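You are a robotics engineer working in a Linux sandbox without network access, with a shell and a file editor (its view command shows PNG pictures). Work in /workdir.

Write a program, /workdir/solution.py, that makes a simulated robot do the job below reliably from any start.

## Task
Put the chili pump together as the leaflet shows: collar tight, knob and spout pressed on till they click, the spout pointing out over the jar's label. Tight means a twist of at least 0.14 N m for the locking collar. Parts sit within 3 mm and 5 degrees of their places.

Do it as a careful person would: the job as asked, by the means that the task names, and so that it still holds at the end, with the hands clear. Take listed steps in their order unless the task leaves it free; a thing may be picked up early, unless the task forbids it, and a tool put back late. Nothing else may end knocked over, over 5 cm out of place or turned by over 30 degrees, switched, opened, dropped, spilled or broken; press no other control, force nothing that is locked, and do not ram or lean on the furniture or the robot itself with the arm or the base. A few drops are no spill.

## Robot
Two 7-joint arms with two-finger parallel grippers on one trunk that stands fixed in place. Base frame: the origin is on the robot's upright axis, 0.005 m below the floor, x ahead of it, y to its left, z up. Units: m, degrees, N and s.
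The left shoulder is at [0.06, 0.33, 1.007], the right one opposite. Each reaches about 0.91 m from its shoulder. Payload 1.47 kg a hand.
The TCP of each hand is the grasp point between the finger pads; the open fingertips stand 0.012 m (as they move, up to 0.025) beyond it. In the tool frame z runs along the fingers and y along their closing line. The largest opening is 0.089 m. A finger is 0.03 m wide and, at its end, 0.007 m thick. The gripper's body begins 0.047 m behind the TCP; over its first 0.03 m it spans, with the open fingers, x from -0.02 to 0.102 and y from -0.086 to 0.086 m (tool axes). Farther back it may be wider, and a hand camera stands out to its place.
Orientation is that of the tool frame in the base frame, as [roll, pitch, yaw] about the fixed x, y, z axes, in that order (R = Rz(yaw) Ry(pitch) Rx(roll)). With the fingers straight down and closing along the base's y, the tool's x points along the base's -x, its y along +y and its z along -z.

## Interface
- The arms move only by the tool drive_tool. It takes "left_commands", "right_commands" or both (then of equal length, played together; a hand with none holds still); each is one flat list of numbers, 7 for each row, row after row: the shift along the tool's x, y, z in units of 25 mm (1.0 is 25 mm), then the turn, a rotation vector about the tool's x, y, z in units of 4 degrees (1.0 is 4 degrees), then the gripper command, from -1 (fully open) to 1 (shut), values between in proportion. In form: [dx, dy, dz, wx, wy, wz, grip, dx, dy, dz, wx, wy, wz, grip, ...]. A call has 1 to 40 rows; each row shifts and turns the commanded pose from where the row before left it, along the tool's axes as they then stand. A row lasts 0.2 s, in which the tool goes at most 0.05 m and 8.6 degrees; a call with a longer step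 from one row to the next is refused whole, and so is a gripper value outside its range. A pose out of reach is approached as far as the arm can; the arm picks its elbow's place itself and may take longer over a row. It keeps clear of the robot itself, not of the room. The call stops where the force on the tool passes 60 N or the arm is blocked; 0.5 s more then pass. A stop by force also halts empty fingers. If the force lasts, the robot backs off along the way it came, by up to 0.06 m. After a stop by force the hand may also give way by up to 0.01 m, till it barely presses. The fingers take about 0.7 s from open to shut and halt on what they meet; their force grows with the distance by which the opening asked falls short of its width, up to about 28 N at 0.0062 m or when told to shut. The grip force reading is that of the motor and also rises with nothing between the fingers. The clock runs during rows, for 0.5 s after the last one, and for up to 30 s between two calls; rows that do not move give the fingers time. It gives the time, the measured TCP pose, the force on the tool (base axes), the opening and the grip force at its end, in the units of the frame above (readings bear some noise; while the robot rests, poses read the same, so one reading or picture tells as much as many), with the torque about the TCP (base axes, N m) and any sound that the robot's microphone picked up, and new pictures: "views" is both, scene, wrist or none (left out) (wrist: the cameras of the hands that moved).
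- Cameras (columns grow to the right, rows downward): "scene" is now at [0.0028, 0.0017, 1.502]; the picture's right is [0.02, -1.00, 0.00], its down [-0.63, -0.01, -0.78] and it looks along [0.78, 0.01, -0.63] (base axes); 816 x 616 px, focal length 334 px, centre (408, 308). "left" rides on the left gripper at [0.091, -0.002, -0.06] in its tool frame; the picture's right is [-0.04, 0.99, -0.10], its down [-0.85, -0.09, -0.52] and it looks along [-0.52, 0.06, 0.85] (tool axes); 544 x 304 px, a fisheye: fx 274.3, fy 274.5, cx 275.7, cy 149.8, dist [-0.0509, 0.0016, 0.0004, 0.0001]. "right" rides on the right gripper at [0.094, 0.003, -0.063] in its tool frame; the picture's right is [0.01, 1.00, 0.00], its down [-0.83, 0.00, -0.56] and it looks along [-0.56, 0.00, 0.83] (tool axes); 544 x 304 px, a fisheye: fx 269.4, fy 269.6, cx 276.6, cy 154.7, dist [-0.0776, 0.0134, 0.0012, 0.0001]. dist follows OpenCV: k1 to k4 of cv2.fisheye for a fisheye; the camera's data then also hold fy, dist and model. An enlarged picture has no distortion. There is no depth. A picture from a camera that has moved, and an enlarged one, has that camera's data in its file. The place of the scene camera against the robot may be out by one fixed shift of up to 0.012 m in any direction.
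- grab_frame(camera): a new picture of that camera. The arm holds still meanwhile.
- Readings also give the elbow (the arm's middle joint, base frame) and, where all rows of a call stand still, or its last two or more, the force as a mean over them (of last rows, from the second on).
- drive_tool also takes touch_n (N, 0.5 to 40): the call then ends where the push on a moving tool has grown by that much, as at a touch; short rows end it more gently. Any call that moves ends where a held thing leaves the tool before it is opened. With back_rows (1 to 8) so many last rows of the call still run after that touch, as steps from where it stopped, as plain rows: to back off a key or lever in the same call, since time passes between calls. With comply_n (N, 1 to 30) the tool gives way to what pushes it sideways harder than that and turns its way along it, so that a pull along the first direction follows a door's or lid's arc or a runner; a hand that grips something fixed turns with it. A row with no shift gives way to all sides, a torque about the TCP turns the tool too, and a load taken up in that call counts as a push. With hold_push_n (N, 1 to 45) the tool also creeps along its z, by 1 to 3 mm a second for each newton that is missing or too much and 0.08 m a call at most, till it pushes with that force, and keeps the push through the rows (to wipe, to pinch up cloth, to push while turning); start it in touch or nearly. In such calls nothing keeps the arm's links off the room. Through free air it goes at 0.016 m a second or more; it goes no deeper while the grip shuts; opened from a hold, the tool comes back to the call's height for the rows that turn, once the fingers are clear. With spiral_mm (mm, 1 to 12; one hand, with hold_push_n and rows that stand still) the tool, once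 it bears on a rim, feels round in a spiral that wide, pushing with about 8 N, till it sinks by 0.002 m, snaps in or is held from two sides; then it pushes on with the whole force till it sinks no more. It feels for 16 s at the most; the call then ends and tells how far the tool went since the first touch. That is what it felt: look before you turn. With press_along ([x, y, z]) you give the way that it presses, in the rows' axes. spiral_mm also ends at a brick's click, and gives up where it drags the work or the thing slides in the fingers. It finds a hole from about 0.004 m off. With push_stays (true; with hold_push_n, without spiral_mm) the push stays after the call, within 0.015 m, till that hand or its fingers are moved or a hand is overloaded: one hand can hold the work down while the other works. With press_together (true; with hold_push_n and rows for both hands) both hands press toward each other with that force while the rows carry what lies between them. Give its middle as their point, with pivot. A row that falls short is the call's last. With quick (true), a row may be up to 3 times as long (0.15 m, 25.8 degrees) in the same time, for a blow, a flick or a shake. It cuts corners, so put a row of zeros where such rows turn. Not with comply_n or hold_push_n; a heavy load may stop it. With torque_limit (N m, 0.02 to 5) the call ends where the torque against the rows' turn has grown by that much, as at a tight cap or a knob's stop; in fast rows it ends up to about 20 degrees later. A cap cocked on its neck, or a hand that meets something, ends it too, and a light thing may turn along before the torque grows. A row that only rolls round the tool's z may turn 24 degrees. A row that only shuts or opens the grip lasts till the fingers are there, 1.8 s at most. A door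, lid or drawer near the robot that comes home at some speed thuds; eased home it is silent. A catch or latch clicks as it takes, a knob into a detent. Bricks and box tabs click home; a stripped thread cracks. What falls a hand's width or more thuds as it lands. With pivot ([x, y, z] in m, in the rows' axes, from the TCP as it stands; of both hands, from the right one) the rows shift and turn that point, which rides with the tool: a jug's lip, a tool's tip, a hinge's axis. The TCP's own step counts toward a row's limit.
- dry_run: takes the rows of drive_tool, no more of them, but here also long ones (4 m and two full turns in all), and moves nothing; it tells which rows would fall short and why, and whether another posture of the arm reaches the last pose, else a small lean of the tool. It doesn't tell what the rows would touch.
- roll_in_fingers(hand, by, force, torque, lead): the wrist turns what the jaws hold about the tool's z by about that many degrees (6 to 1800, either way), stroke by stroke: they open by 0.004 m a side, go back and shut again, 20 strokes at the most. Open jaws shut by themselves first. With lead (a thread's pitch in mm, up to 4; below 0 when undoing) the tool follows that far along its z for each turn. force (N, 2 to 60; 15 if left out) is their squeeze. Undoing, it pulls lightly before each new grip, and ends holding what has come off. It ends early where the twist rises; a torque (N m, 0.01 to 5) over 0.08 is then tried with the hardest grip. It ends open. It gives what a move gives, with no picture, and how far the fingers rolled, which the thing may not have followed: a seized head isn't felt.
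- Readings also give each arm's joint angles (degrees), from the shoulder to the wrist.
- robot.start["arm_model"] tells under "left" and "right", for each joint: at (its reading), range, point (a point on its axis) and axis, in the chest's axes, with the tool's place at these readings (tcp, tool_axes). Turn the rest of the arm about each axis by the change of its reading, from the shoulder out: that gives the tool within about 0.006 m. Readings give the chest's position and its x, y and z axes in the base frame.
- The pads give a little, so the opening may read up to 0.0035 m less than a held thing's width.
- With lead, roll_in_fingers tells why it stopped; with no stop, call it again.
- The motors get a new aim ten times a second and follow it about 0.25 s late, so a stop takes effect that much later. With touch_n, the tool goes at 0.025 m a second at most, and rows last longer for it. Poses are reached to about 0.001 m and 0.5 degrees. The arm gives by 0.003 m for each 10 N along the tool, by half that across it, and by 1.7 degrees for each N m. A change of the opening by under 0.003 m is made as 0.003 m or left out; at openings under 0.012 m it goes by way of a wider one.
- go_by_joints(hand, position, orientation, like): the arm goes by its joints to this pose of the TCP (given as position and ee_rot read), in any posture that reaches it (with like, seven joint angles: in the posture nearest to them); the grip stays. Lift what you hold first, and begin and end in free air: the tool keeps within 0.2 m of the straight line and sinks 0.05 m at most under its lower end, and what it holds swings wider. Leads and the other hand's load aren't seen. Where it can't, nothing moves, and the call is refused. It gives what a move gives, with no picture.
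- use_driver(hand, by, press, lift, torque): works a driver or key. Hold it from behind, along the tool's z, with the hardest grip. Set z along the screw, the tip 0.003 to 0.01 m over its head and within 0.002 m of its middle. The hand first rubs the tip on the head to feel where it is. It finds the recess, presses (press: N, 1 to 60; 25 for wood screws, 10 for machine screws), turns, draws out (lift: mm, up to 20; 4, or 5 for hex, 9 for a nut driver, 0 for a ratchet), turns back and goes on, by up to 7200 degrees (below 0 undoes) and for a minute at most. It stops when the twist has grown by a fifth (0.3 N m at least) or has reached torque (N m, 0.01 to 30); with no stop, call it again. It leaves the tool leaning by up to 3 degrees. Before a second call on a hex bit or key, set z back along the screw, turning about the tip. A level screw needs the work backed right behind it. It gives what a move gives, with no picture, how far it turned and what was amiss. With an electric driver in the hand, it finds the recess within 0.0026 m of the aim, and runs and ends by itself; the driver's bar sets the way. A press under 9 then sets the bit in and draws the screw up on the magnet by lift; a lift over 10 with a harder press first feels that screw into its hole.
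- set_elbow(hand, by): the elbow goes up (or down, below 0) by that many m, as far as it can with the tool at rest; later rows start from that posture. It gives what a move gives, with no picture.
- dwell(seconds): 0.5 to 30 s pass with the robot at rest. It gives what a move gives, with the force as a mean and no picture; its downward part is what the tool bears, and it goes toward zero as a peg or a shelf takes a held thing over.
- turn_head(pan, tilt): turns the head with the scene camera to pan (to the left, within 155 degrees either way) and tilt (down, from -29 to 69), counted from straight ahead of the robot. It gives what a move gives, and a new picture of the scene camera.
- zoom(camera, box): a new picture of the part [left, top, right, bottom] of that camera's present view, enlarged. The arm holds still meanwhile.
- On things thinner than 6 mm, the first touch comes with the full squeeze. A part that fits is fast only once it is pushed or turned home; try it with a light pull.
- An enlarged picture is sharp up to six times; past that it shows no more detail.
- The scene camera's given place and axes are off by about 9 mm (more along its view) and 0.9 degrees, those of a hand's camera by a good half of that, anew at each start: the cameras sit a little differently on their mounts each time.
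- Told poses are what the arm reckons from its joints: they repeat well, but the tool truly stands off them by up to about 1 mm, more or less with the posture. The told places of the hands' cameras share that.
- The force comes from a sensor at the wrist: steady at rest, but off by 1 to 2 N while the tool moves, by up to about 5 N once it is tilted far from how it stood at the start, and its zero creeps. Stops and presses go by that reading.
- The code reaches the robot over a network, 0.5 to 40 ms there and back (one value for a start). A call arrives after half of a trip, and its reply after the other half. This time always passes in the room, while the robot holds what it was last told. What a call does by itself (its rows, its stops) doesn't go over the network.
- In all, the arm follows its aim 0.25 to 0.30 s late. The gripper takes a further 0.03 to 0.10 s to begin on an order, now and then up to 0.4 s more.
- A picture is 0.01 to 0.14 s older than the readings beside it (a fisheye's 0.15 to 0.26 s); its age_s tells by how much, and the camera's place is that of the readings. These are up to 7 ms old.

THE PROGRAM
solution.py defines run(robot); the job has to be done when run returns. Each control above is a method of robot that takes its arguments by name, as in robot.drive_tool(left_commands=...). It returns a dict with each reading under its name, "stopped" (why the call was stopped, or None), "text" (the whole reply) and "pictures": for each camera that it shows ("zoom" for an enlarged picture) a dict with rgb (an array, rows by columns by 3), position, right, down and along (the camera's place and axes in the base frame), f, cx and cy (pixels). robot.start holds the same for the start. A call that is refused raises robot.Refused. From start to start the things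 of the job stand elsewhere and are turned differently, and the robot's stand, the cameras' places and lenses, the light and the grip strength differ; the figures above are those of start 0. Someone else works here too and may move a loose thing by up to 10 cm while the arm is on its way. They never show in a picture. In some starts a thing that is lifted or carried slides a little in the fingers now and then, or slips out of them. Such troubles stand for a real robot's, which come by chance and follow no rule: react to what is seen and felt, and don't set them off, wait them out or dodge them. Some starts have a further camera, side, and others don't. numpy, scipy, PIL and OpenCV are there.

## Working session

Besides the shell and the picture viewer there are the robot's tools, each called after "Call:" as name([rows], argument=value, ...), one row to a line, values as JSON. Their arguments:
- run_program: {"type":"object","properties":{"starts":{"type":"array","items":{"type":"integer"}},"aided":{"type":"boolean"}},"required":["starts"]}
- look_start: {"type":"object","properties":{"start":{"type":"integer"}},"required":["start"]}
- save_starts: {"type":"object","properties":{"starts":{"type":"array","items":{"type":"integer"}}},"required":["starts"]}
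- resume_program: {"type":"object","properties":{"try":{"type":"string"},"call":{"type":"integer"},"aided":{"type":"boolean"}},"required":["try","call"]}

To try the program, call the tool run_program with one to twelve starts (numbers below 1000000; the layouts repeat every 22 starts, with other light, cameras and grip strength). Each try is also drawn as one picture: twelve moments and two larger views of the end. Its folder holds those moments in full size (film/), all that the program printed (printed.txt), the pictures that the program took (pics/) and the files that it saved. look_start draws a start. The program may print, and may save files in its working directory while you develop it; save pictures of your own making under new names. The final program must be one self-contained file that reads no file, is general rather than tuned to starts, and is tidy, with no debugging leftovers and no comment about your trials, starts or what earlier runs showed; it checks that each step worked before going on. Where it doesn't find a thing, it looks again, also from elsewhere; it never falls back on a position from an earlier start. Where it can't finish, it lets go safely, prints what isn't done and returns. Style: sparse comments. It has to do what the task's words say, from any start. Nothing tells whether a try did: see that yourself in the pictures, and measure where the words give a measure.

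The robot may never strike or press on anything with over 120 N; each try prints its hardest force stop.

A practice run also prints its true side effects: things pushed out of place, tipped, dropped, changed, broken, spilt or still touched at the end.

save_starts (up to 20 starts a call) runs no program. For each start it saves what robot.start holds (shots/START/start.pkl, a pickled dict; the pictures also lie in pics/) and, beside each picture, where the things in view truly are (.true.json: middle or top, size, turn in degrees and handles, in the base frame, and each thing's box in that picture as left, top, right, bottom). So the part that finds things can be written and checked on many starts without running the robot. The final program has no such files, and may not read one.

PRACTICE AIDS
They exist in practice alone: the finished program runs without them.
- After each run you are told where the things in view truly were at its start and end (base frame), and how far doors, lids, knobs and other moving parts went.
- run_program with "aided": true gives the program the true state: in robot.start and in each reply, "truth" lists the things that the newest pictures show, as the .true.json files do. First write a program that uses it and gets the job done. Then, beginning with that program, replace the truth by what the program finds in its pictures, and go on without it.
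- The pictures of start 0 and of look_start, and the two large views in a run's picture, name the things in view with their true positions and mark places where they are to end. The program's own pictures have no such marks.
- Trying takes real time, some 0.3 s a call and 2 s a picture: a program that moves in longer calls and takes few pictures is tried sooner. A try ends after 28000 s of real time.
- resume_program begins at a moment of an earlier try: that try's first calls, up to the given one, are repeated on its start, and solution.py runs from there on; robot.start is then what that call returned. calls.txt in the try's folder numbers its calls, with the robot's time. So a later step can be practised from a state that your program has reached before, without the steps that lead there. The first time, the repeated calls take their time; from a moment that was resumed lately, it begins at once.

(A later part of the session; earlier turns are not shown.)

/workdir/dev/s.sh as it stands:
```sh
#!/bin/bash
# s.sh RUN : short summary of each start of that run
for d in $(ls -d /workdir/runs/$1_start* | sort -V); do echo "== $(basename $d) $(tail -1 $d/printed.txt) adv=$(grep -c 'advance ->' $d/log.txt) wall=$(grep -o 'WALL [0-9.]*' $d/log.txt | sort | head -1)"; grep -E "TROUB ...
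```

```bash
cd /workdir; cat src/j_job*
```

```text
# ---------------------------------------------------------------- the job

TIGHT = 0.24  # N m, safely over what is asked
PITCH = 0.002
# A part that comes to rest higher than this above its place bears on a rim.
CAUGHT = {'body': 0.0025, 'plunger': 0.0492, 'collar': 0.008, 'knob': 0.007, 'spout': 0.007}
# Where a part is pressed, and how far off their middle tilted fingertips touch it.
CROWNS = {'plunger': ((0, 0, 0.1), 0), 'knob': ((0, 0, 0.023), 0.013), 'spout': ((0, -0.011, 0.061), 0.010)}
STIRRING = np.diff([np.sin(a / 4) * np.array([np.cos(a), np.sin(a), 0]) for a in np.linspace(0, 4 * np.pi, 11)], axis=0)
EASING = (0.35, 0.3, 0.2, 0.1, 0.05, 0)


class Load:
    def __init__(self, arm, name, grasp, width):
        self.arm, self.name, self.grasp, self.width = arm, name, grasp, width


class Job:
    def __init__(self, robot):
        self.rig, self.world = Rig(robot), World()
        self.eyes, self.planner = Eyes(self.rig, self.world), Planner(self.world, self.rig.arms)
        self.load = None
        self.parked, self.homes = set(self.rig.arms), {}
        self.tight, self.straddles = False, 0

    # ------------------------------------------------------------ getting about

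    def travel(self, arm, goal, may_go_back=True):
        rig, load = self.rig, self.load
        other = next(other for other in rig.arms if other is not arm)
        self.park(other)
        self.parked.discard(arm)
        things = [*self.world.besides(load and load.name), rig.links(other),
                  Thing('gripper', rig.gripper(other).shape, rig.tool(other))]
        points = rig.gripper(arm).points
        if load:
            points = np.vstack([points, apply(inv(load.grasp), SHAPES[load.name].points)])
        upright = load.grasp if load and load.name == 'body' else DOWN
        try:
            postures, tools = self.planner.way(arm, rig.angles(arm), rig.tool(arm), goal, points, things, upright, bool(load))
        except NoWay:
            if load or not may_go_back or arm not in self.homes:
                raise
            rig.pass_through(arm, self.planner.way_back(arm, rig.angles(arm), self.homes[arm], points, things))
            return self.travel(arm, goal, False)
        rig.pass_through(arm, postures)
        time = np.linspace(0, 1, len(tools) // 3 + 2)
        stopped = rig.drive(arm, tools[np.round((len(tools) - 1) * time ** 2 * (3 - 2 * time)).astype(int)])
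        self.feel_load()
        if stopped:
            raise Trouble(stopped)
        if norm(rig.tool(arm)[:3, 3] - goal[:3, 3]) > 0.002:
            rig.move(arm, goal)

    def park(self, *arms):
        for arm in arms:
            if arm not in self.parked and not (self.load and self.load.arm is arm):
                self.travel(arm, arm.rest)
                self.rig.grip(arm, OPEN)
                self.parked.add(arm)
                self.homes[arm] = self.rig.angles(arm)

    def watch(self, point):
        """Lets both hands rest with their cameras facing a point."""
        for arm in self.rig.arms:
            inward, tools = -np.sign(arm.shoulder[1]) * np.array([0, 0.04, 0.08]), []
            for y, lean in itertools.product(inward, range(0, 31, 5)):
                place = arm.shoulder + REST + (0, y, 0)
                tools += list(shift(*place) @ turn('z', heading(point - place)) @ turn('y', -lean) @ DOWN @ spins(range(0, 360, 5)))
            tools = np.array(tools)
            cameras, (_, wrists, *_, rolls) = tools @ self.rig.mounts[arm.name], arm.posture(tools)
            cost = (arm.strain(tools) + (angle(cameras[:, :3, 2], point - cameras[:, :3, 3]) / 12) ** 2
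                    + 10 * (rolls * arm.posture(arm.rest)[5] < 0) + 20 * np.abs(tools[:, 1, 3] - arm.shoulder[1])
                    + 200 * np.maximum(ARM_RADIUS + 0.035 - inside(self.world.walls, wrists), 0))
            arm.rest = tools[cost.argmin()]
            self.parked.discard(arm)
            self.park(arm)

    def look_round(self, arm):
        """Views with the hand pointing at the work and rolled to either side: they tell how its camera is tilted."""
        point, views = self.world.focus, []
        side = np.sign(arm.posture(arm.rest)[5])
        aims = np.array([shift(*point) @ turn('z', heading(point - arm.shoulder)) @ turn('y', -lean) @ DOWN
                         @ shift(z=-0.26 / np.cos(np.radians(lean))) for lean in range(15, 50, 5)])
        with contextlib.suppress(Trouble):
            for tool in aims[arm.strain(aims).argmin()] @ spins(side * np.array([100, 0, -100])):
                self.travel(arm, tool)
                views.append(self.rig.zoom(arm.name, point, 0.26))
        self.park(arm)
        return [view for view in views if view]

    def prepare(self):
        rig, eyes = self.rig, self.eyes
        for arm in rig.arms:
            self.parked.discard(arm)
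            self.park(arm)
            if not eyes.calibrate_hand(arm):
                rig.move(arm, arm.rest @ turn('y', 20))
                eyes.calibrate_hand(arm)
                rig.move(arm, arm.rest)
        for y in (0, 0.3, -0.3):
            rig.turn_head(np.mean([arm.shoulder for arm in rig.arms], axis=0) + (0.6, y, -0.2))
            if eyes.find_board():
                middle = self.world.things['board'].at * [1, 0.5, 1] + 0.08 * UP
                rig.turn_head(middle * [1, 0, 1])
                eyes.find_table()
                self.watch(middle)
                if eyes.match_cameras():
                    return
        raise Trouble('the parts board was not found')

    # ------------------------------------------------------------ keeping track of things

    def peek(self, point, along=-UP):
        """Lets a free hand's camera look at a point, about along that direction."""
        options = []
        for arm in self.rig.arms if not self.load else ():
            toward = turn('z', heading(point - arm.shoulder))
            for lean, spin in itertools.product((0, 20, 40), spins(range(-135, 136, 45))):
                turned = toward @ turn('y', -lean) @ DOWN @ spin
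                camera = turned @ self.rig.mounts[arm.name]
                tool = shift(*point - camera[:3, 3] - 0.42 * camera[:3, 2]) @ turned
                options.append((arm.strain(tool) + angle(camera[:3, 2], along) / 10, arm, tool))
        for cost, arm, tool in sorted(options, key=lambda option: option[0])[:3]:
            if np.isfinite(cost):
                with contextlib.suppress(Trouble):
                    return self.travel(arm, tool)

    def searches(self, name, hint):
        """Ever wider searches: near the hint, on and in the jar, all over the table, from above, and in any pose."""
        world, seek = self.world, self.eyes.seek
        hint, board, jar = np.r_[hint[:2], world.level], world.things['board'], world.things.get('jar')
        around = 0.17 + 2 * SHAPES[name].radius
        yield seek(name, hint, around, 0)
        for oddness in (1, 2):
            yield seek(name, hint, around, oddness)
            for height in ((0.125, 0.09, 0.055, 0.02) if name == 'body' else (0.128,)) if jar else ():
                yield seek(name, jar.point(JAR_HEIGHT * UP), 0.09 + SHAPES[name].radius / 2, oddness, jar.at[2] + height)
            for place in ((0.05, 0, 0), (0.05, -0.4, 0), (0.05, 0.45, 0), (0.35, 0, 0)):
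                yield seek(name, board.at + place, 0.25, 2 - oddness)
            for thing in filter(None, (jar, board)):
                behind = thing.at + 0.08 * oddness * unit(thing.at * [1, 1, 0])
                self.peek(behind)
                yield seek(name, behind, 0.2, 1)
            self.park(*self.rig.arms)

    def discover(self, name, hint, patience=None, best=(0, None)):
        for guess in itertools.islice(self.searches(name, hint), patience):
            best = max(best, guess, key=lambda guess: guess[0])
            if best[0] > SURE + 0.05:
                break
        return best[1] if best[0] > LIKELY else None

    def find(self, name):
        """Makes sure of where a loose thing is now."""
        world = self.world
        near_place = name in ORDER[1:] and name in world.things and world.misfit(name)[0] < 0.04
        for hands_clear in (False, True):
            if near_place and self.eyes.gauge(name) or (hands_clear or not near_place) and self.eyes.confirm(name):
                return
            self.park(*self.rig.arms)
        last = world.things.pop(name, None)
        thing = self.discover(name, last.middle, None, self.eyes.judge(last)) if last else self.discover(name, world.focus)
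        if not thing:
            raise Lost(f'the {name} was not found')
        world.things[name] = thing

    def find_jar(self):
        self.find('jar')
        jar = self.world.things['jar']
        along = jar.pose[:3, 1] * np.sign(jar.pose[:3, 1] @ jar.at)
        for side in (1, -1, 0):
            if self.eyes.read_label():
                return
            self.peek(jar.middle, side * along - UP)
        del self.world.things['jar']
        raise Trouble('the label was not seen')

    def find_pump(self):
        """Makes sure of where the jar is, with the parts that are in it."""
        world, eyes = self.world, self.eyes
        if not eyes.confirm('body' if world.fitted else 'jar'):
            self.park(*self.rig.arms)
            if not world.fitted:
                self.find_jar()
            elif not eyes.confirm('body'):
                last = {part: world.things.pop(part) for part in ('jar', *world.fitted)}
                pump = self.discover('pump', last['jar'].at)
                world.things.update(last)
                if not pump:
                    raise Lost('the jar was not found')
                world.things['body'] = make('body', pump.pose @ SEATS['body'])
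        world.reseat()

    # ------------------------------------------------------------ holding

    def feel_load(self):
        load = self.load
        if load:
            self.world.things[load.name] = make(load.name, self.rig.tool(load.arm) @ inv(load.grasp))
            if self.rig.width(load.arm) < min(load.width - 0.005, 0.012):
                self.load = None
                raise Trouble(f'the {load.name} is not in the fingers')

    def held(self):
        """The held part, free to have slid, swung and rolled between the pads."""
        self.feel_load()
        part, pads = self.world.things[self.load.name], self.rig.pads(self.load.arm)
        x, _, z = part.pose[:3, 2] @ pads[:3, :3]
        part.doubt, part.hinge = (0.006, 0.0003, 0.006, 0.7, 5, 4), pads @ turn('y', heading((z, x)))
        return part

    def look_at_load(self):
        load, part = self.load, self.held()
        tool, views, best = self.rig.tool(load.arm), self.eyes.close_views(part), (0, None)
        swings = [part.hinge @ turn('y', swung) @ inv(part.hinge) for swung in sorted(range(-90, 91, 10), key=abs)]
        for change in swings + [shift(z=-slid) for slid in np.arange(0.008, 0.6 * part.shape.radius, 0.008)]:
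            guess = copy.copy(part)
            guess.pose = change @ part.pose
            score = trial(guess, views, self.world.besides(), (0.012, 0.006, 0.003, 0.0015, 0.0008)[part.name != 'body':])
            best = max(best, (score, guess), key=lambda guess: guess[0])
            if score > SURE:
                break
        if best[0] > LIKELY:
            load.grasp = inv(best[1].pose) @ tool
        self.feel_load()

    def close_on(self, arm, tool, width):
        if self.rig.creep(arm, tool, 5) > 0.0035:
            self.withdraw(arm, width)
            raise Trouble('the fingers met something on their way')
        self.rig.grip(arm, 0)
        if not -0.0045 < self.rig.width(arm) - width < 0.0025:
            self.withdraw(arm, width)
            raise Trouble('the grip is not as wide as the part')

    def withdraw(self, arm, width):
        """Opens the hand and draws it back till nothing is left between the fingers."""
        rig, world = self.rig, self.world
        rig.grip(arm, max(width, rig.width(arm) - 0.008) + SPARE)
        self.load, tool = None, rig.tool(arm)
        for distance in STANDOFF + np.array([0, 0.015, 0.03]):
            if world.clearance(apply(backed(tool, distance), gripper(0).points), world.besides()).min() > 0.012:
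                break
        rig.drive(arm, straight(tool, backed(tool, distance), 0.012))

    def approach(self, arm, tool, width):
        self.rig.grip(arm, width + SPARE)
        self.travel(arm, backed(tool))

    def take(self, name):
        world, rig, planner = self.world, self.rig, self.planner
        for _ in range(4):
            choice, planned = planner.pick(name), world.things[name].pose
            arm, tool, width = choice.arm, choice.tools[0], choice.width
            grasp = inv(planned) @ tool
            planner.tried.append(tool)
            self.approach(arm, tool, width)
            for thing in world.besides(name, 'leaflet', *world.fitted):
                if thing.distance(tool[None, :3, 3])[0] < 0.06:
                    self.eyes.confirm(thing.name)
            self.find(name)
            world.rest_on_table(name)
            seen = world.things[name].pose
            if gap(name, planned, seen) < 0.01 and np.isfinite(planner.tightness(name, seen @ grasp, width, choice.slack + 0.15)):
                if norm(offset(rig.tool(arm), backed(tool))) > 0.05:  # the hand has made way for a look
                    self.approach(arm, tool, width)
                rig.move(arm, backed(seen @ grasp, 0.035))
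                self.close_on(arm, seen @ grasp, width)
                self.load = Load(arm, name, grasp, width)
                return
        raise Trouble(f'the {name} cannot be gripped')

    def lift(self):
        load, part = self.load, self.held()
        if load.name != 'body' or not self.world.entered('body'):
            self.rig.drive(load.arm, straight(self.rig.tool(load.arm), lifted(part) @ load.grasp, 0.008, 3))
        self.look_at_load()

    def set_down(self, tool):
        """Sets the held part on the table, unless it has shifted in the fingers on the way."""
        load = self.load
        self.travel(load.arm, shift(z=LIFT) @ tool)
        expected = self.world.things[load.name].pose
        self.look_at_load()
        if gap(load.name, expected, self.world.things[load.name].pose) > 0.01:
            return False
        self.rig.creep(load.arm, shift(z=-0.015) @ tool, 4)
        return True

    def align(self, height):
        """Brings the held part over its place, judging both in the same pictures; gives the tool pose at that place."""
        world, rig, load = self.world, self.rig, self.load
        for _ in range(3):
            part = self.held()
            views = self.eyes.compare(part, ENTRY[load.name])
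            if not views:
                return None
            if agreement(part, views, world.besides()) > LIKELY:
                load.grasp = inv(part.pose) @ rig.tool(load.arm)
            else:
                self.look_at_load()
            home = world.seat(load.name) @ load.grasp
            hover = shift(z=height) @ home
            if load.name in ('collar', 'knob'):
                rod = world.things['plunger']
                rod.doubt = (0.0003, 0.0003, 0.002, 0.7, 0.7, 0)
                trial(rod, views, world.besides(), (0.002, 0.001, 0.0005))
                hover = shift(*(rod.point(0.1 * UP) - world.seat('knob')[:3, 3])[:2]) @ hover
            error = offset(hover, rig.tool(load.arm))
            if norm(error[:2]) > 0.0004 or np.degrees(norm(error[3:])) > 0.6:
                rig.drive(load.arm, straight(rig.tool(load.arm), hover))
            if norm(error[:2]) < 0.0015 and np.degrees(norm(error[3:])) < 2:
                return home

    def sink(self, home):
        """Lowers the held part into its place, feeling for the way in where it bears on a rim."""
        rig, arm, name = self.rig, self.load.arm, self.load.name
        unloaded = rig.reading(arm, 'force')
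        for attempt in range(3):
            if attempt:
                rig.push(arm, 8, spiral_mm=3)
                home = shift(*(rig.tool(arm) - home)[:2, 3]) @ home
            rig.creep(arm, shift(z=-0.009) @ home, 3.5, 0.002)
            self.feel_load()
            if (rig.tool(arm) - home)[2, 3] > CAUGHT[name]:
                self.look_at_load()
                slid = (self.world.seat(name) @ self.load.grasp - home)[2, 3]
                home = shift(z=slid * (slid > 0.004)) @ home
            high = (rig.tool(arm) - home)[2, 3]
            if high < -0.006:
                break
            if high < CAUGHT[name]:
                if name in ('plunger', 'spout'):
                    self.bear(arm, name, home, unloaded, 29)  # the pads slide at about this force
                return True
        return False

    def bear(self, arm, name, home, unloaded, most=45):
        """Pushes a part down, ever harder, till it is home. The arm is kept in line as it bends; a part that sticks is rocked."""
        rig, seat, force, stalls, bent = self.rig, self.world.seat(name), 13, 0, np.zeros(6)
        axes, pivot = np.kron(np.eye(2), home[:3, :3]), (inv(home) @ seat)[:3, 3].tolist()
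        while stalls < 3 and (name == 'plunger' or not rig.clicked):
            tool = rig.tool(arm)
            if (tool - home)[2, 3] < (0.0015 if name == 'plunger' else -0.006):
                break
            mend = 0.7 * offset(seat, tool @ inv(home) @ seat) * [1, 1, 0, 1, 1, 1]
            mend[:2] += np.clip(0.0003 * (rig.reading(arm, 'force') - unloaded)[:2], -0.002, 0.002)
            steps = np.c_[0 * STIRRING - 0.0005 * stalls * UP, np.radians(0.7 * stalls + (name == 'plunger')) * STIRRING]
            stopped = rig.push(arm, force, (steps + mend / len(steps)) @ axes, pivot=pivot)
            if stopped and 'blocked' not in stopped:
                return
            sunk, bent = (tool - rig.tool(arm))[2, 3], (bent + mend) * (not stopped)
            stalls += force == most and sunk < 0.0025
            force = min(force + 8 * int(sunk < 0.005), most)
        rig.push(arm, max(1, unloaded[2] + 1), np.outer(EASING, -bent) @ axes, pivot=pivot)

    def deliver(self):
        world, rig, load = self.world, self.rig, self.load
        for attempt in range(5):
            if attempt:
                self.find_pump()
            tool, on_pump = self.planner.place(load)
            if not on_pump:
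                if self.set_down(tool):
                    return
                continue
            load.grasp, rise = inv(world.seat(load.name)) @ tool, world.rise(load.name)
            if load.name == 'spout' and not attempt and world.misfit('spout')[0] > 0.02:
                with contextlib.suppress(NoWay):
                    self.travel(load.arm, shift(z=0.12) @ tool)  # for a look before going down beside the knob
                continue
            if not world.entered(load.name):
                self.travel(load.arm, shift(z=rise) @ tool)
            home = self.align(rise)
            if home is not None and load.name == 'body' and rig.creep(load.arm, shift(z=0.016) @ home, 5) < 0.004:
                home = self.align(0.014)
            if home is not None:
                if self.sink(home):
                    return
                rig.creep(load.arm, shift(z=0.012) @ rig.tool(load.arm), 5)
                self.feel_load()
        raise Trouble(f'the {load.name} does not go into its place')

    # ------------------------------------------------------------ making fast

    def stroke(self, name, sweeps):
        """The best grasp for turning a part by one of the sweeps, and that sweep."""
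        starts, grasps, choices = twins(name, self.world.things[name].pose), grasps_of(name), {}
        for arm, (sweep, extra) in itertools.product(self.rig.arms, sweeps.items()):
            stages = [self.planner.options(arm, name, starts @ spin, grasps, 0, extra)
                      for spin in spins(np.linspace(0, sweep, int(abs(sweep)) // 30 + 2))]
            stages[0].cost = np.mean([stage.cost for stage in stages], axis=0)
            choices[self.planner.choose(arm, name, stages[0])] = sweep
        best = best_of(choices, f'no hand can turn the {name}')
        return best.arm, inv(self.world.things[name].pose) @ best.tools[0], best.width, choices[best]

    def tighten(self):
        """Screws the collar down, then nips it up. Bearing on it keeps the jar from turning along."""
        world, rig = self.world, self.rig
        high, snug, self.tight = world.misfit('collar')[1], False, False
        collar = world.things['collar'] = make('collar', shift(z=high) @ world.seat('collar'))
        arm, grasp, width, sweep = self.stroke('collar', {-165: 0, -105: 0.4, -60: 1, -30: 3})
        self.approach(arm, collar.pose @ grasp, width)
        for _ in range(int(2000 / -sweep)):
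            if self.tight or not self.eyes.confirm('body'):
                break
            collar.pose = pose(collar.pose[:3, :3], world.seat('collar')[:3, 3] + high * UP)
            unloaded, zero = rig.reading(arm, 'force'), rig.moment(arm, collar.at)
            self.close_on(arm, collar.pose @ grasp, width)
            if snug:
                for _ in range(14):
                    rig.twist(arm, collar.at, -2, 16)
                    if (rig.moment(arm, collar.at) - zero)[2] > TIGHT:
                        self.tight = True
                        break
                snug = False
            else:
                snug = rig.twist(arm, collar.at, sweep, 10, torque_limit=0.12)
                high = max(high + sweep / 360 * PITCH, 0)
            rig.push(arm, max(1, unloaded[2] + 1))
            rig.grip(arm, width + SPARE)
            rig.twist(arm, collar.at, wrap(heading((collar.pose @ grasp @ inv(rig.tool(arm)))[:3, 0])))
        self.withdraw(arm, width)

    def snap(self, arm, name, home, unloaded, zero):
        """Presses ever harder till the part clicks. The push is kept aimed at its socket, or it would jam there."""
        rig, socket = self.rig, self.world.socket(name)
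        lever, per_newton, bent = CROWNS[name][0][2] - SOCKET, np.zeros(3), np.zeros(3)
        for count, force in enumerate((8, 16, 24, 31, 36, 39, 39, 45, 45, 45)):
            error = (home - rig.tool(arm))[:3, 3]
            if rig.clicked or error[2] > 0.008:
                break
            mend = force * per_newton - bent + error * [0.7, 0.7, 0]
            steps = (0.00025 * count * STIRRING + mend / len(STIRRING)) @ home[:3, :3]
            stopped = rig.push(arm, force, np.pad(steps, ((0, 2), (0, 3))))
            bent = force * per_newton * (not stopped)
            if not stopped:
                aside = np.cross(rig.moment(arm, socket) - zero, UP) / lever / max(force, 16)
                per_newton = np.clip(per_newton + 0.0004 * np.clip(aside, -0.3, 0.3), -0.0003, 0.0003)
        rig.push(arm, max(1, unloaded[2] + 1), np.outer(EASING, np.r_[-bent @ home[:3, :3], 0, 0, 0]))

    def press(self, name):
        """Presses a part home with the shut fingertips."""
        world, rig, planner = self.world, self.rig, self.planner
        (crown, edge), part = CROWNS[name], world.things[name]
        pokes = Grasps([(spin @ turn('y', tilt) @ DOWN @ shift(-edge * np.sign(tilt), 0, -fingertip(0)), -SPARE, abs(tilt) / 15)
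                        for tilt in range(-28, 29, 7) for spin in spins(range(0, 360, 30)) if tilt or name != 'knob'])
        top = pose(at=part.point(crown))
        best = best_of([planner.choose(arm, name, planner.options(arm, name, top[None], pokes, 0.025)) for arm in rig.arms],
                       f'no hand can press the {name}')
        arm, poke = best.arm, inv(top) @ best.tools[0]
        rig.grip(arm, 0)
        self.travel(arm, shift(z=0.025) @ top @ poke)
        if self.eyes.compare(part, crown[2]):
            top, unloaded, zero = part.point(crown), rig.reading(arm, 'force'), rig.moment(arm, world.socket(name))
            rig.move(arm, shift(*top + 0.008 * UP) @ poke)
            rig.creep(arm, shift(*top - 0.01 * UP) @ poke, 4)
            home = shift(*apply(world.seat(name), crown) - top) @ rig.tool(arm)
            if name == 'plunger':
                self.bear(arm, name, home, unloaded)
            else:
                self.snap(arm, name, home, unloaded, zero)
            rig.drive(arm, straight(rig.tool(arm), shift(z=0.04) @ rig.tool(arm), 0.008))

    def straddle(self):
        """Grips the spout's bend from above, which keeps it aimed, and presses on its shoulder; tells whether a hand can."""
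        world, rig, planner, part = self.world, self.rig, self.planner, self.world.things['spout']
        grasps = Grasps([(shift(z=0.027) @ turn('x', lean) @ shift(y=0.00025 * lean) @ spin @ DOWN @ shift(z=-fingertip(0.01)),
                          0.01, abs(lean - 20) / 30) for lean in range(-15, 56, 5) for spin in spins((90, -90))])
        best = min((planner.choose(arm, 'spout', planner.options(arm, 'spout', world.seat('spout')[None], grasps, 0)) for arm in rig.arms),
                   key=lambda choice: choice.cost)
        self.straddles += 1
        if not best.arm or self.straddles > 3:
            return False
        arm, grasp = best.arm, inv(world.seat('spout')) @ best.tools[0]
        self.approach(arm, best.tools[0], best.width)
        if self.eyes.compare(part, 0.03):
            unloaded, home = rig.reading(arm, 'force'), world.seat('spout') @ grasp
            astride = nudged(home, 0.6 * offset(part.pose @ grasp, home))
            rig.move(arm, backed(astride, 0.045))
            self.close_on(arm, astride, best.width)
            rig.move(arm, shift(z=(astride - home)[2, 3]) @ home)
            self.bear(arm, 'spout', home, unloaded)
            self.withdraw(arm, best.width)
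        return True

    # ------------------------------------------------------------ the steps

    def advance(self, name):
        """Does the next thing that a part needs; tells whether it needs nothing more."""
        world = self.world
        self.find_pump()
        if name in ('knob', 'spout') and self.rig.clicked:
            return True
        self.find(name)
        if world.entered(name):
            self.eyes.compare(world.things[name], SHAPES[name].middle[2])
            if name == 'spout' and abs(world.misfit(name)[3]) < 20 and self.straddle():
                return False
        sideways, high, tilt, yaw = world.misfit(name)
        askew = {'body': max(sideways, high) > 0.003 or max(tilt, abs(yaw)) > 3, 'plunger': tilt > 6 and high > 0.042,
                 'spout': abs(yaw) > 3}
        if not world.entered(name) or askew.get(name):
            self.take(name)
            self.lift()
            self.deliver()
            self.feel_load()
            self.withdraw(self.load.arm, self.load.width)
        elif name == 'body' or high < 0.002 and (name == 'plunger' or name == 'collar' and self.tight):
            return True
        elif name == 'collar':
            self.tighten()
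        else:
            self.press(name)
        return False

    def let_go(self):
        """Puts down whatever is held, on a free spot if there is a way to one."""
        with contextlib.suppress(Trouble):
            if self.load and not self.world.entered(self.load.name):
                self.set_down(self.planner.lay_aside(self.load))
        if self.load:
            arm, width = self.load.arm, self.load.width
            self.rig.creep(arm, shift(z=self.world.level - self.rig.tool(arm)[2, 3]) @ self.rig.tool(arm), 4)
            with contextlib.suppress(Trouble):
                self.feel_load()
            self.withdraw(arm, width)

    def install(self, name):
        reason, patience = f'the {name} does not go home', 24
        self.planner.tried.clear()
        self.rig.clicked = False
        while patience > 0:
            patience -= 1
            try:
                if self.advance(name):
                    self.world.fitted.append(name)
                    return self.world.reseat()
            except Trouble as trouble:
                reason, patience = trouble, patience - 11 * isinstance(trouble, Lost)
                self.let_go()
        raise Trouble(reason)

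    def survey(self):
        world = self.world
        for name in ('body', 'jar', 'leaflet', *ORDER[1:]):
            thing = self.discover(name, world.things['board'].at, 2)
            if thing:
                world.things[name] = thing
            if thing and name == 'jar':
                self.watch(world.focus + 0.04 * UP)
                self.eyes.match_cameras()
        self.eyes.match_cameras([view for arm in self.rig.arms for view in self.look_round(arm)])
        self.eyes.remember()
        self.find_jar()

    def inspect(self):
        """With the hands clear, strikes off the parts that are seen not to sit as they should."""
        world, wrong = self.world, []
        self.park(*self.rig.arms)
        self.find_pump()
        for name in ORDER[2:]:
            part = make(name, world.seat(name))
            views = self.eyes.compare(part, part.shape.middle[2])
            world.things[name] = part
            sideways, high, _, yaw = np.abs(world.misfit(name))
            if not views or agreement(part, views, world.besides()) < LIKELY or max(sideways, high) > 0.003 or yaw > 5:
                wrong.append(name)
        world.fitted = [name for name in world.fitted if name not in wrong]

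    def assemble(self):
        self.prepare()
        self.survey()
        for name in ORDER:
            self.install(name)
        self.inspect()


def run(robot):
    job = Job(robot)
    try:
        job.assemble()
    except Trouble as trouble:
        print(f'Stopped: {trouble}.')
    with contextlib.suppress(Trouble):
        job.park(*job.rig.arms)
    missing = [name for name in ORDER if name not in job.world.fitted]
    print('Not done: ' + ', '.join(missing) + '.' if missing else 'The pump is put together.')
```

```bash
cd /workdir; cat src/i_eyes*
```

```text
# ---------------------------------------------------------------- finding things

SURE, LIKELY = 0.58, 0.45  # shares of a thing's edges that must show
CLOSING_IN = (0.0055, 0.003, 0.0015, 0.0008, 0.0005)
LEANS = spins(range(0, 360, 30)) @ turn('y', 12) @ spins(range(0, -360, -30))
LETTERS = np.array(list(itertools.product(np.linspace(-0.032, 0.032, 33), [-0.0705], np.linspace(0.067, 0.081, 4))))


def rests(name, oddness=0):
    """The ways in which a thing may be tilted as it lies: the usual ones (0), also rarer ones (1), or any (2)."""
    usual = ON_ITS_SIDE if name == 'spout' else [np.eye(4)]
    if not oddness or name not in ORDER:
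        return usual
    if oddness == 2:
        return [turn('y', tilt) @ spin for tilt in range(10, 180, 20)
                for spin in spins(np.linspace(0, 360, 1 if name in ROUND else round(18 * np.sin(np.radians(tilt))), endpoint=False))]
    if name == 'spout':
        return usual + [np.eye(4)] + [turn('y', b) @ turn('z', a) for a in (-20, 20) for b in (-115, -80, 80, 115)]
    if name == 'body':
        return usual + [turn(axis, s * a) for axis in 'xy' for s in (-1, 1) for a in (20, 42, 62, 80)]
    return usual + [turn('y', a) for a in ((25, 75, 90, 105) if name == 'plunger' else (22, 90, 160, 180))]


def doubt_of(name):
    return (0.006, 0.006, 0.004, *(10 if name in ORDER else 0.3,) * 2, 8)


def trial(thing, views, others, reaches):
    """Fits a guess without keeping any change to the cameras; tells how well it shows."""
    stands = [view.camera.pose for view in views]
    fit([thing], views, reaches, others)
    score = agreement(thing, views, others)
    for view, stand in zip(views, stands):
        view.camera.pose = stand
    return score


class Eyes:
    def __init__(self, rig, world):
        self.rig, self.world = rig, world
        self.whites = {}
        self.backdrop, self.first_seen = [], {}  # views and places from before anything was moved

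    def calibrate_hand(self, arm):
        """Finds how a hand's camera truly sits, from how it sees its own fingers."""
        rig, views = self.rig, []
        camera, mount = Thing(arm.name, None, np.eye(4), (0.006,) * 3 + (0.4,) * 3), rig.mounts[arm.name]
        for width, sides in ((0.02, [0]), (0.055, [-1, 1]), (OPEN, [-1, 1])):
            rig.grip(arm, width)
            width, tool = rig.width(arm), rig.tool(arm)
            for side in sides:
                view = rig.zoom(arm.name, apply(tool, (0, side * (width / 2 + 0.004), fingertip(width) - 0.016)), 0.034)
                if view:
                    view.told, view.camera, view.screens = mount, camera, []
                    view.marks = [Thing('fingers', finger_outline(width), np.eye(4))]
                    views.append(view)
        camera.pose = shift(*-best_shift([(view, view.marks[0]) for view in views], 0.02, 0.00125) @ mount[:3, :3])
        fit([], views, (0.0015, 0.001, 0.0006, 0.0004, 0.0003))
        if np.mean([agreement(view.marks[0], [view]) for view in views]) < LIKELY:
            return False
        rig.corrections[arm.name] = camera.pose
        return True

    def find_board(self):
        """The blue board's known size also tells how high the table is."""
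        view = self.rig.overview()
        width, height = view.size
        white = np.median(view.rgb[height // 4:height // 2, width // 3:2 * width // 3].reshape(-1, 3), axis=0)
        blue = cv2.morphologyEx(colours(view, white)['blue'].astype(np.uint8), cv2.MORPH_OPEN, np.ones((3, 3)))
        _, labels, stats, _ = cv2.connectedComponentsWithStats(blue)
        for label in 1 + np.argsort(-stats[1:, cv2.CC_STAT_AREA])[:8]:
            flat = view.on_level(np.argwhere(labels == label)[:, ::-1], view.eye[2] - 1) - view.eye
            centre, sides, yaw = cv2.minAreaRect(flat[:, :2].astype(np.float32))
            toward = np.r_[centre, -1] * 2 * BOARD_HALF[0] / max(*sides, 1e-6)
            if 0.55 * max(sides) < min(sides) < 0.9 * max(sides) and 0.6 < norm(toward) < 1.4:
                views = [self.rig.zoom('scene', view.eye + toward, 0.2)]
                T = shift(*view.eye + toward - BOARD_TOP * UP) @ turn('z', yaw + 90 * (sides[1] > sides[0]))
                boards = [Thing('board', SHAPES['board'], T @ spin, (0.03, 0.03, 0.03, 0.1, 0.1, 8)) for spin in spins((0, 180))]
                scores = [trial(board, views, (), (0.015, 0.008, 0.004, 0.002, 0.001)) for board in boards]
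                if max(scores) > LIKELY:
                    self.world.things['board'] = boards[np.argmax(scores)]
                    return True
        return False

    def find_table(self):
        """The table begins at the strongest straight edge before the board, and goes on as far as its plain colour."""
        world, view, board = self.world, self.rig.overview(), self.world.things['board']
        spots = np.stack(np.meshgrid(np.arange(0.2, 1.2, 0.004), np.arange(-1.1, 1.1, 0.004), [board.at[2]]), -1)[:, :, 0]
        pixels = view.project(spots)[0]
        above, seen = view.sample(view.blurred(1.2), pixels), view.holds(pixels)
        for screen in view.screens:
            seen[seen] = ~screen.hides(spots[seen], view.eye, 0.01)
        near, edges = seen & (norm(spots - board.at) < 0.5), []
        brightening = np.gradient(above.sum(-1), axis=1)[near]
        for axes in spins(np.arange(-40, 40, 0.5))[:, :2, :2]:
            steps, depths = np.histogram((spots[near] - board.at)[:, :2] @ axes[:, 0], 50, (-0.45, -0.05), weights=brightening)
            edges.append((steps.max(), board.at[:2] + depths[steps.argmax() + 1] * axes[:, 0], axes))
        _, origin, axes = max(edges, key=lambda edge: edge[0])
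        depth, side = np.moveaxis((spots[..., :2] - origin) @ axes, -1, 0)
        rough = cv2.morphologyEx(above, cv2.MORPH_GRADIENT, np.ones((3, 3))).max(-1)
        plain = seen & (depth > 0) & (rough < 3 + 2 * np.percentile(rough[near & (depth > 0)], 30))
        count, labels = cv2.connectedComponents(cv2.morphologyEx(plain.astype(np.uint8), cv2.MORPH_OPEN, np.ones((5, 5))))
        top = labels == 1 + np.bincount(labels[near], minlength=2)[1:].argmax()
        colour = above[top].mean(0)
        for patch in (labels == label for label in range(1, count)):
            if patch.sum() > 400 and depth[patch].min() < 0.05 and angle(above[patch].mean(0), colour) < 3:
                top |= patch
        top |= norm(spots - board.at) < 0.35
        world.set_table([origin + axes @ (d, s) for d in (0, depth[top].max()) for s in (side[top].min(), side[top].max())])

    def match_cameras(self, more=()):
        """Brings the cameras, above all the head's, into line with each other, by what they see now and in more views."""
        rig, world = self.rig, self.world
        board, things = world.things['board'], world.besides('leaflet')
        views = rig.shoot(world.focus, 0.26)
        scene, *hands = views
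        cameras = {view.camera.name: view.camera for view in views}
        error = best_shift([(view, board) for view in hands], 0.056, 0.004) if len(things) == 1 else np.zeros(3)
        for thing in things:
            thing.pose, thing.doubt = shift(*error) @ thing.pose, (0.02,) * 3 + doubt_of(thing.name)[3:]
        scene.camera.pose, scene.camera.doubt = inv(scene.told) @ shift(*error) @ scene.pose, (0.012,) * 3 + (2,) * 3
        for view in hands:
            view.camera.doubt = (0.00003,) * 3 + (0.3 if more else 0.04,) * 3
            view.camera.hinge = inv(view.told) @ rig.pads(rig.named[view.camera.name])
        for view in more:
            view.camera = cameras.get(view.camera.name, view.camera)
        fit(things, [*views, *more], (0.008, 0.005, 0.003, 0.002, 0.0015, 0.001))
        if agreement(board, hands, things) < 0.35:
            return False
        rig.corrections.update({name: camera.pose for name, camera in cameras.items()})
        self.find_table()
        for view in views:
            pixels = view.project(view.visible(world.ground(board.at, 0.5, 0.02), things))[0]
            self.whites[view.camera.name] = np.median(view.sample(view.rgb, pixels), axis=0)
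        return True

    def tint(self, thing, views):
        """How far the knob is red and the collar dark where they are thought to be."""
        colour = {'knob': 'red', 'collar': 'dark'}.get(thing.name)
        if not colour:
            return 1
        points = thing.point(thing.shape.middle + 0.6 * (thing.shape.points - thing.shape.middle))
        seen = []
        for view in views:
            pixels = view.project(view.visible(points, self.world.besides(thing.name)))[0]
            seen += list(view.sample(colours(view, self.whites.get(view.camera.name, 128))[colour].astype(np.float32), pixels))
        return min(1, 2 * np.sum(seen) / (len(seen) + 1))

    def remember(self):
        self.backdrop = [view for y in (-0.45, 0.45, 0) for view in self.rig.shoot(self.world.focus + (0, y, 0), 0.26)]
        self.first_seen = {name: thing.middle for name, thing in self.world.things.items() if name in ORDER}

    def earlier(self, view):
        """The view as it was before anything was moved; blank where that is not known."""
        old = copy.copy(view)
        old.rgb, old.blurs = np.full_like(view.rgb, 128), {}
        points = view.eye + 0.6 * view.rays(np.indices(view.size).T)
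        for kept in self.backdrop:
            if norm(kept.eye - view.eye) < 0.004:
                pixels = kept.project(points)[0]
                np.copyto(old.rgb, kept.sample(kept.rgb, pixels), where=kept.holds(pixels)[..., None])
        return old

    def believe(self, thing, views):
        """How well a guess shows, less if it is sunk, afloat, mostly hidden, or made of edges that were always there."""
        others = self.world.besides(thing.name)
        solid = [other for other in others if other.name in ('jar', 'body', 'board', 'leaflet', *self.world.fitted)]
        amiss = abs(self.world.clearance(thing.point(thing.shape.points), solid).min())
        shown = sum(len(view.trace(thing, others)[0]) for view in views) / len(thing.shape.edges)
        score = agreement(thing, views, others)
        if norm(self.first_seen.get(thing.name, thing.middle) - thing.middle) > 0.02:
            score -= 0.6 * max(agreement(thing, self.backdrop, others) - 0.15, 0)
        return score * self.tint(thing, views) * np.clip(1.5 - amiss / 0.012, 0, 1) * min(shown / 0.7, 1)

    def best_guess(self, name, views, oddness, centre, radius, height=None):
        world, best, step = self.world, (0, None), search_step(SHAPES[name])
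        spots, lift = world.ground(centre, radius, step), 0.4 * SHAPES[name].radius * UP
        if height is not None:
            spots[:, 2] = height
        for view in views:
            in_sight = view.visible(spots + lift, world.besides(name, 'board') if height is None else ()) - lift
            earlier = oddness and name in self.first_seen and self.earlier(view)
            for T in search(view, name, rests(name, oddness), in_sight, earlier, 8 * max(oddness, 1)):
                thing = Thing(name, SHAPES[name], T, doubt_of(name))
                trial(thing, views, world.besides(name), step * np.array([1.5, 1, 0.5, 0.25]))
                best = max(best, (self.believe(thing, views), thing), key=lambda guess: guess[0])
            if best[0] > SURE:
                break
        return best

    def close_views(self, thing):
        return self.rig.shoot(thing.middle, max(0.05, 1.15 * thing.shape.radius))

    def check(self, thing, views):
        """Refines a thing's pose in close views; tells how well it shows."""
        others = self.world.besides(thing.name)
        thing.doubt, thing.hinge = doubt_of(thing.name), None
        fit([thing], views, CLOSING_IN, others)
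        score = agreement(thing, views, others)
        if thing.name in ORDER[1:] and 0.4 < score < 0.72:  # one end may lie on something
            foot = shift(*thing.middle[:2], thing.point(thing.shape.points)[:, 2].min())
            for T in [foot @ resting(thing.shape, lean @ thing.pose) for lean in (*LEANS[::2], *LEANS @ LEANS)]:
                guess = Thing(thing.name, thing.shape, T, thing.doubt)
                better = trial(guess, views, others, CLOSING_IN)
                if better > score + 0.04:
                    score, thing.pose = better, guess.pose
        if thing.name in ('collar', 'knob') and thing.middle[2] < self.world.level + 0.15:
            over = make(thing.name, thing.pose @ shift(z=2 * thing.shape.halves[0, 2]) @ DOWN)
            if sum(view.support(over, others) - view.support(thing, others) for view in views) @ (-0.5, 1) > 0:
                thing.pose = over.pose  # only the holes tell which way up it lies
        if angle(thing.pose[:3, 2], UP) < 2:
            thing.pose = shift(*thing.middle) @ pose(levelled(thing.pose)[:3, :3]) @ shift(*-thing.shape.middle)
        return score * self.tint(thing, views)

    def confirm(self, name):
        """Whether a thing is still where it was last seen."""
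        thing = copy.copy(self.world.things.get(name))
        if thing and self.check(thing, self.close_views(thing)) > SURE:
            self.world.things[name] = thing
            return True
        return False

    def gauge(self, name):
        """Whether a part is seen in its place, at any depth, or cocked where it enters."""
        world, seat = self.world, self.world.seat(name)
        _, high, _, yaw = world.misfit(name)
        poses = [shift(z=z) @ seat @ turn('z', yaw) for z in (np.clip(high, 0, ENTRY[name]), *np.arange(0, ENTRY[name], 0.005))]
        poses += [poses[-1] @ shift(z=0.002) @ lean for lean in LEANS]
        guesses = [Thing(name, SHAPES[name], T, (0.0008, 0.0008, 0.004, 4, 4, 8)) for T in poses]
        views = self.rig.shoot(guesses[-1].middle, 0.085)
        scores = [trial(guess, views, world.besides(), CLOSING_IN) - 0.004 * angle(T[:3, 2], UP) for guess, T in zip(guesses, poses)]
        if max(scores) > SURE:
            world.things[name] = guesses[np.argmax(scores)]
        return max(scores) > SURE

    def compare(self, part, height):
        """Judges a part and what it goes into in the same pictures; gives them if the latter shows well."""
        world = self.world
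        base = copy.copy(world.things['jar' if part.name == 'body' else 'body'])
        base.doubt, base.hinge = doubt_of('jar'), None
        views = self.rig.shoot(apply(world.seat(part.name), UP * height), 0.14 if part.name == 'body' else 0.085)
        fit([part, base], views, CLOSING_IN, world.besides(base.name, part.name))
        if agreement(base, views, world.besides()) > LIKELY:
            world.things[base.name] = base
            world.reseat()
            return views

    def judge(self, thing):
        views = self.close_views(thing)
        self.check(thing, views)
        return self.believe(thing, views), thing

    def seek(self, name, centre, radius, oddness, height=None):
        """Searches fresh pictures around a point; gives the score and the best guess."""
        score, thing = self.best_guess(name, self.rig.shoot(centre, radius), oddness, centre, 1.4 * radius, height)
        return self.judge(thing) if score > 0.33 else (0, None)

    def read_label(self):
        """Turns the jar's frame so that its -y side is the lettered one; tells whether that could be seen."""
        jar, votes = self.world.things['jar'], 0
        for view, side in itertools.product(self.close_views(jar), (1, -1)):
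            points = view.visible(jar.point(LETTERS * [1, side, 1]), self.world.besides())
            if len(points) > len(LETTERS) / 2:
                a, b = (view.sample(view.blurred(1.2), view.project(points + step * jar.pose[:3, 0])[0]) for step in (-0.002, 0.002))
                stripes = np.median(np.abs(a - b)[:, 1] / (a + b)[:, 1])
                facing = unit(view.eye - points.mean(0)) @ jar.pose[:3, 1] * -side
                votes += side * max(facing - 0.15, 0) * min(stripes / 0.014 - 1, 2)
        if votes < 0:
            jar.pose = jar.pose @ turn('z', 180)
        return abs(votes) > 0.15
```

```bash
cd /workdir; dev/s.sh 044 | grep -A10 start124; grep -nE "TROUBLE|advance|label" runs/044_start124/log.txt | cut -c1-160 | head -30; ls runs/044_start124 | head -20; ls runs/044_start124 | wc -l
```

```text
== 044_start124 Not done: body, plunger, collar, knob, spout. adv=0 wall=WALL 0.027
 192.4 TROUBLE in travel the body is not in the fingers
 287.1 NOWAY w025
 287.1 TROUBLE in travel there is no clear way
 287.1 NOWAY w025
 287.1 TROUBLE in travel there is no clear way
 352.6 TROUBLE in advance the label was not seen
 394.8 TROUBLE in advance the label was not seen
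== 044_start125 Not done: plunger, collar, knob, spout. adv=1 wall=WALL 0.085
 191.2 r heard: thud
 194.3 TROUBLE in travel the body is not in the fingers
89: 155.6  advance body
112: 192.4    TROUBLE in travel the body is not in the fingers
114: 192.4  advance body
148: 287.1    TROUBLE in travel there is no clear way
153: 287.1     TROUBLE in travel there is no clear way
158: 305.1  advance body
183: 352.6   TROUBLE in advance the label was not seen
185: 352.6  advance body
204: 394.8   TROUBLE in advance the label was not seen
206: 394.8  advance body
225: 437.2   TROUBLE in advance the label was not seen
227: 437.2  advance body
248: 481.6   TROUBLE in advance the label was not seen
250: 481.6  advance body
269: 524.1   TROUBLE in advance the label was not seen
271: 524.1  advance body
292: 568.8   TROUBLE in advance the label was not seen
294: 568.8  advance body
313: 611.1   TROUBLE in advance the label was not seen
315: 611.1  advance body
337: 656.6   TROUBLE in advance the label was not seen
339: 656.6  advance body
358: 699.1   TROUBLE in advance the label was not seen
360: 699.1  advance body
381: 743.3   TROUBLE in advance the label was not seen
383: 743.3  advance body
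402: 785.5   TROUBLE in advance the label was not seen
404: 785.5  advance body
424: 828.8   TROUBLE in advance the label was not seen
426: 828.8  advance body
calls.txt
d001_survey.jpg
d002_body.jpg
d003_jar.jpg
d004_survey.jpg
d005_leaflet.jpg
d006_plunger.jpg
d007_collar.jpg
d008_knob.jpg
d009_spout.jpg
d010_survey.jpg
d011_jar.jpg
d012_jar.jpg
d013_body.jpg
d014_body.jpg
d015_load.jpg
d016_jar.jpg
d017_body.jpg
d018_body.jpg
d019_body.jpg
110
```

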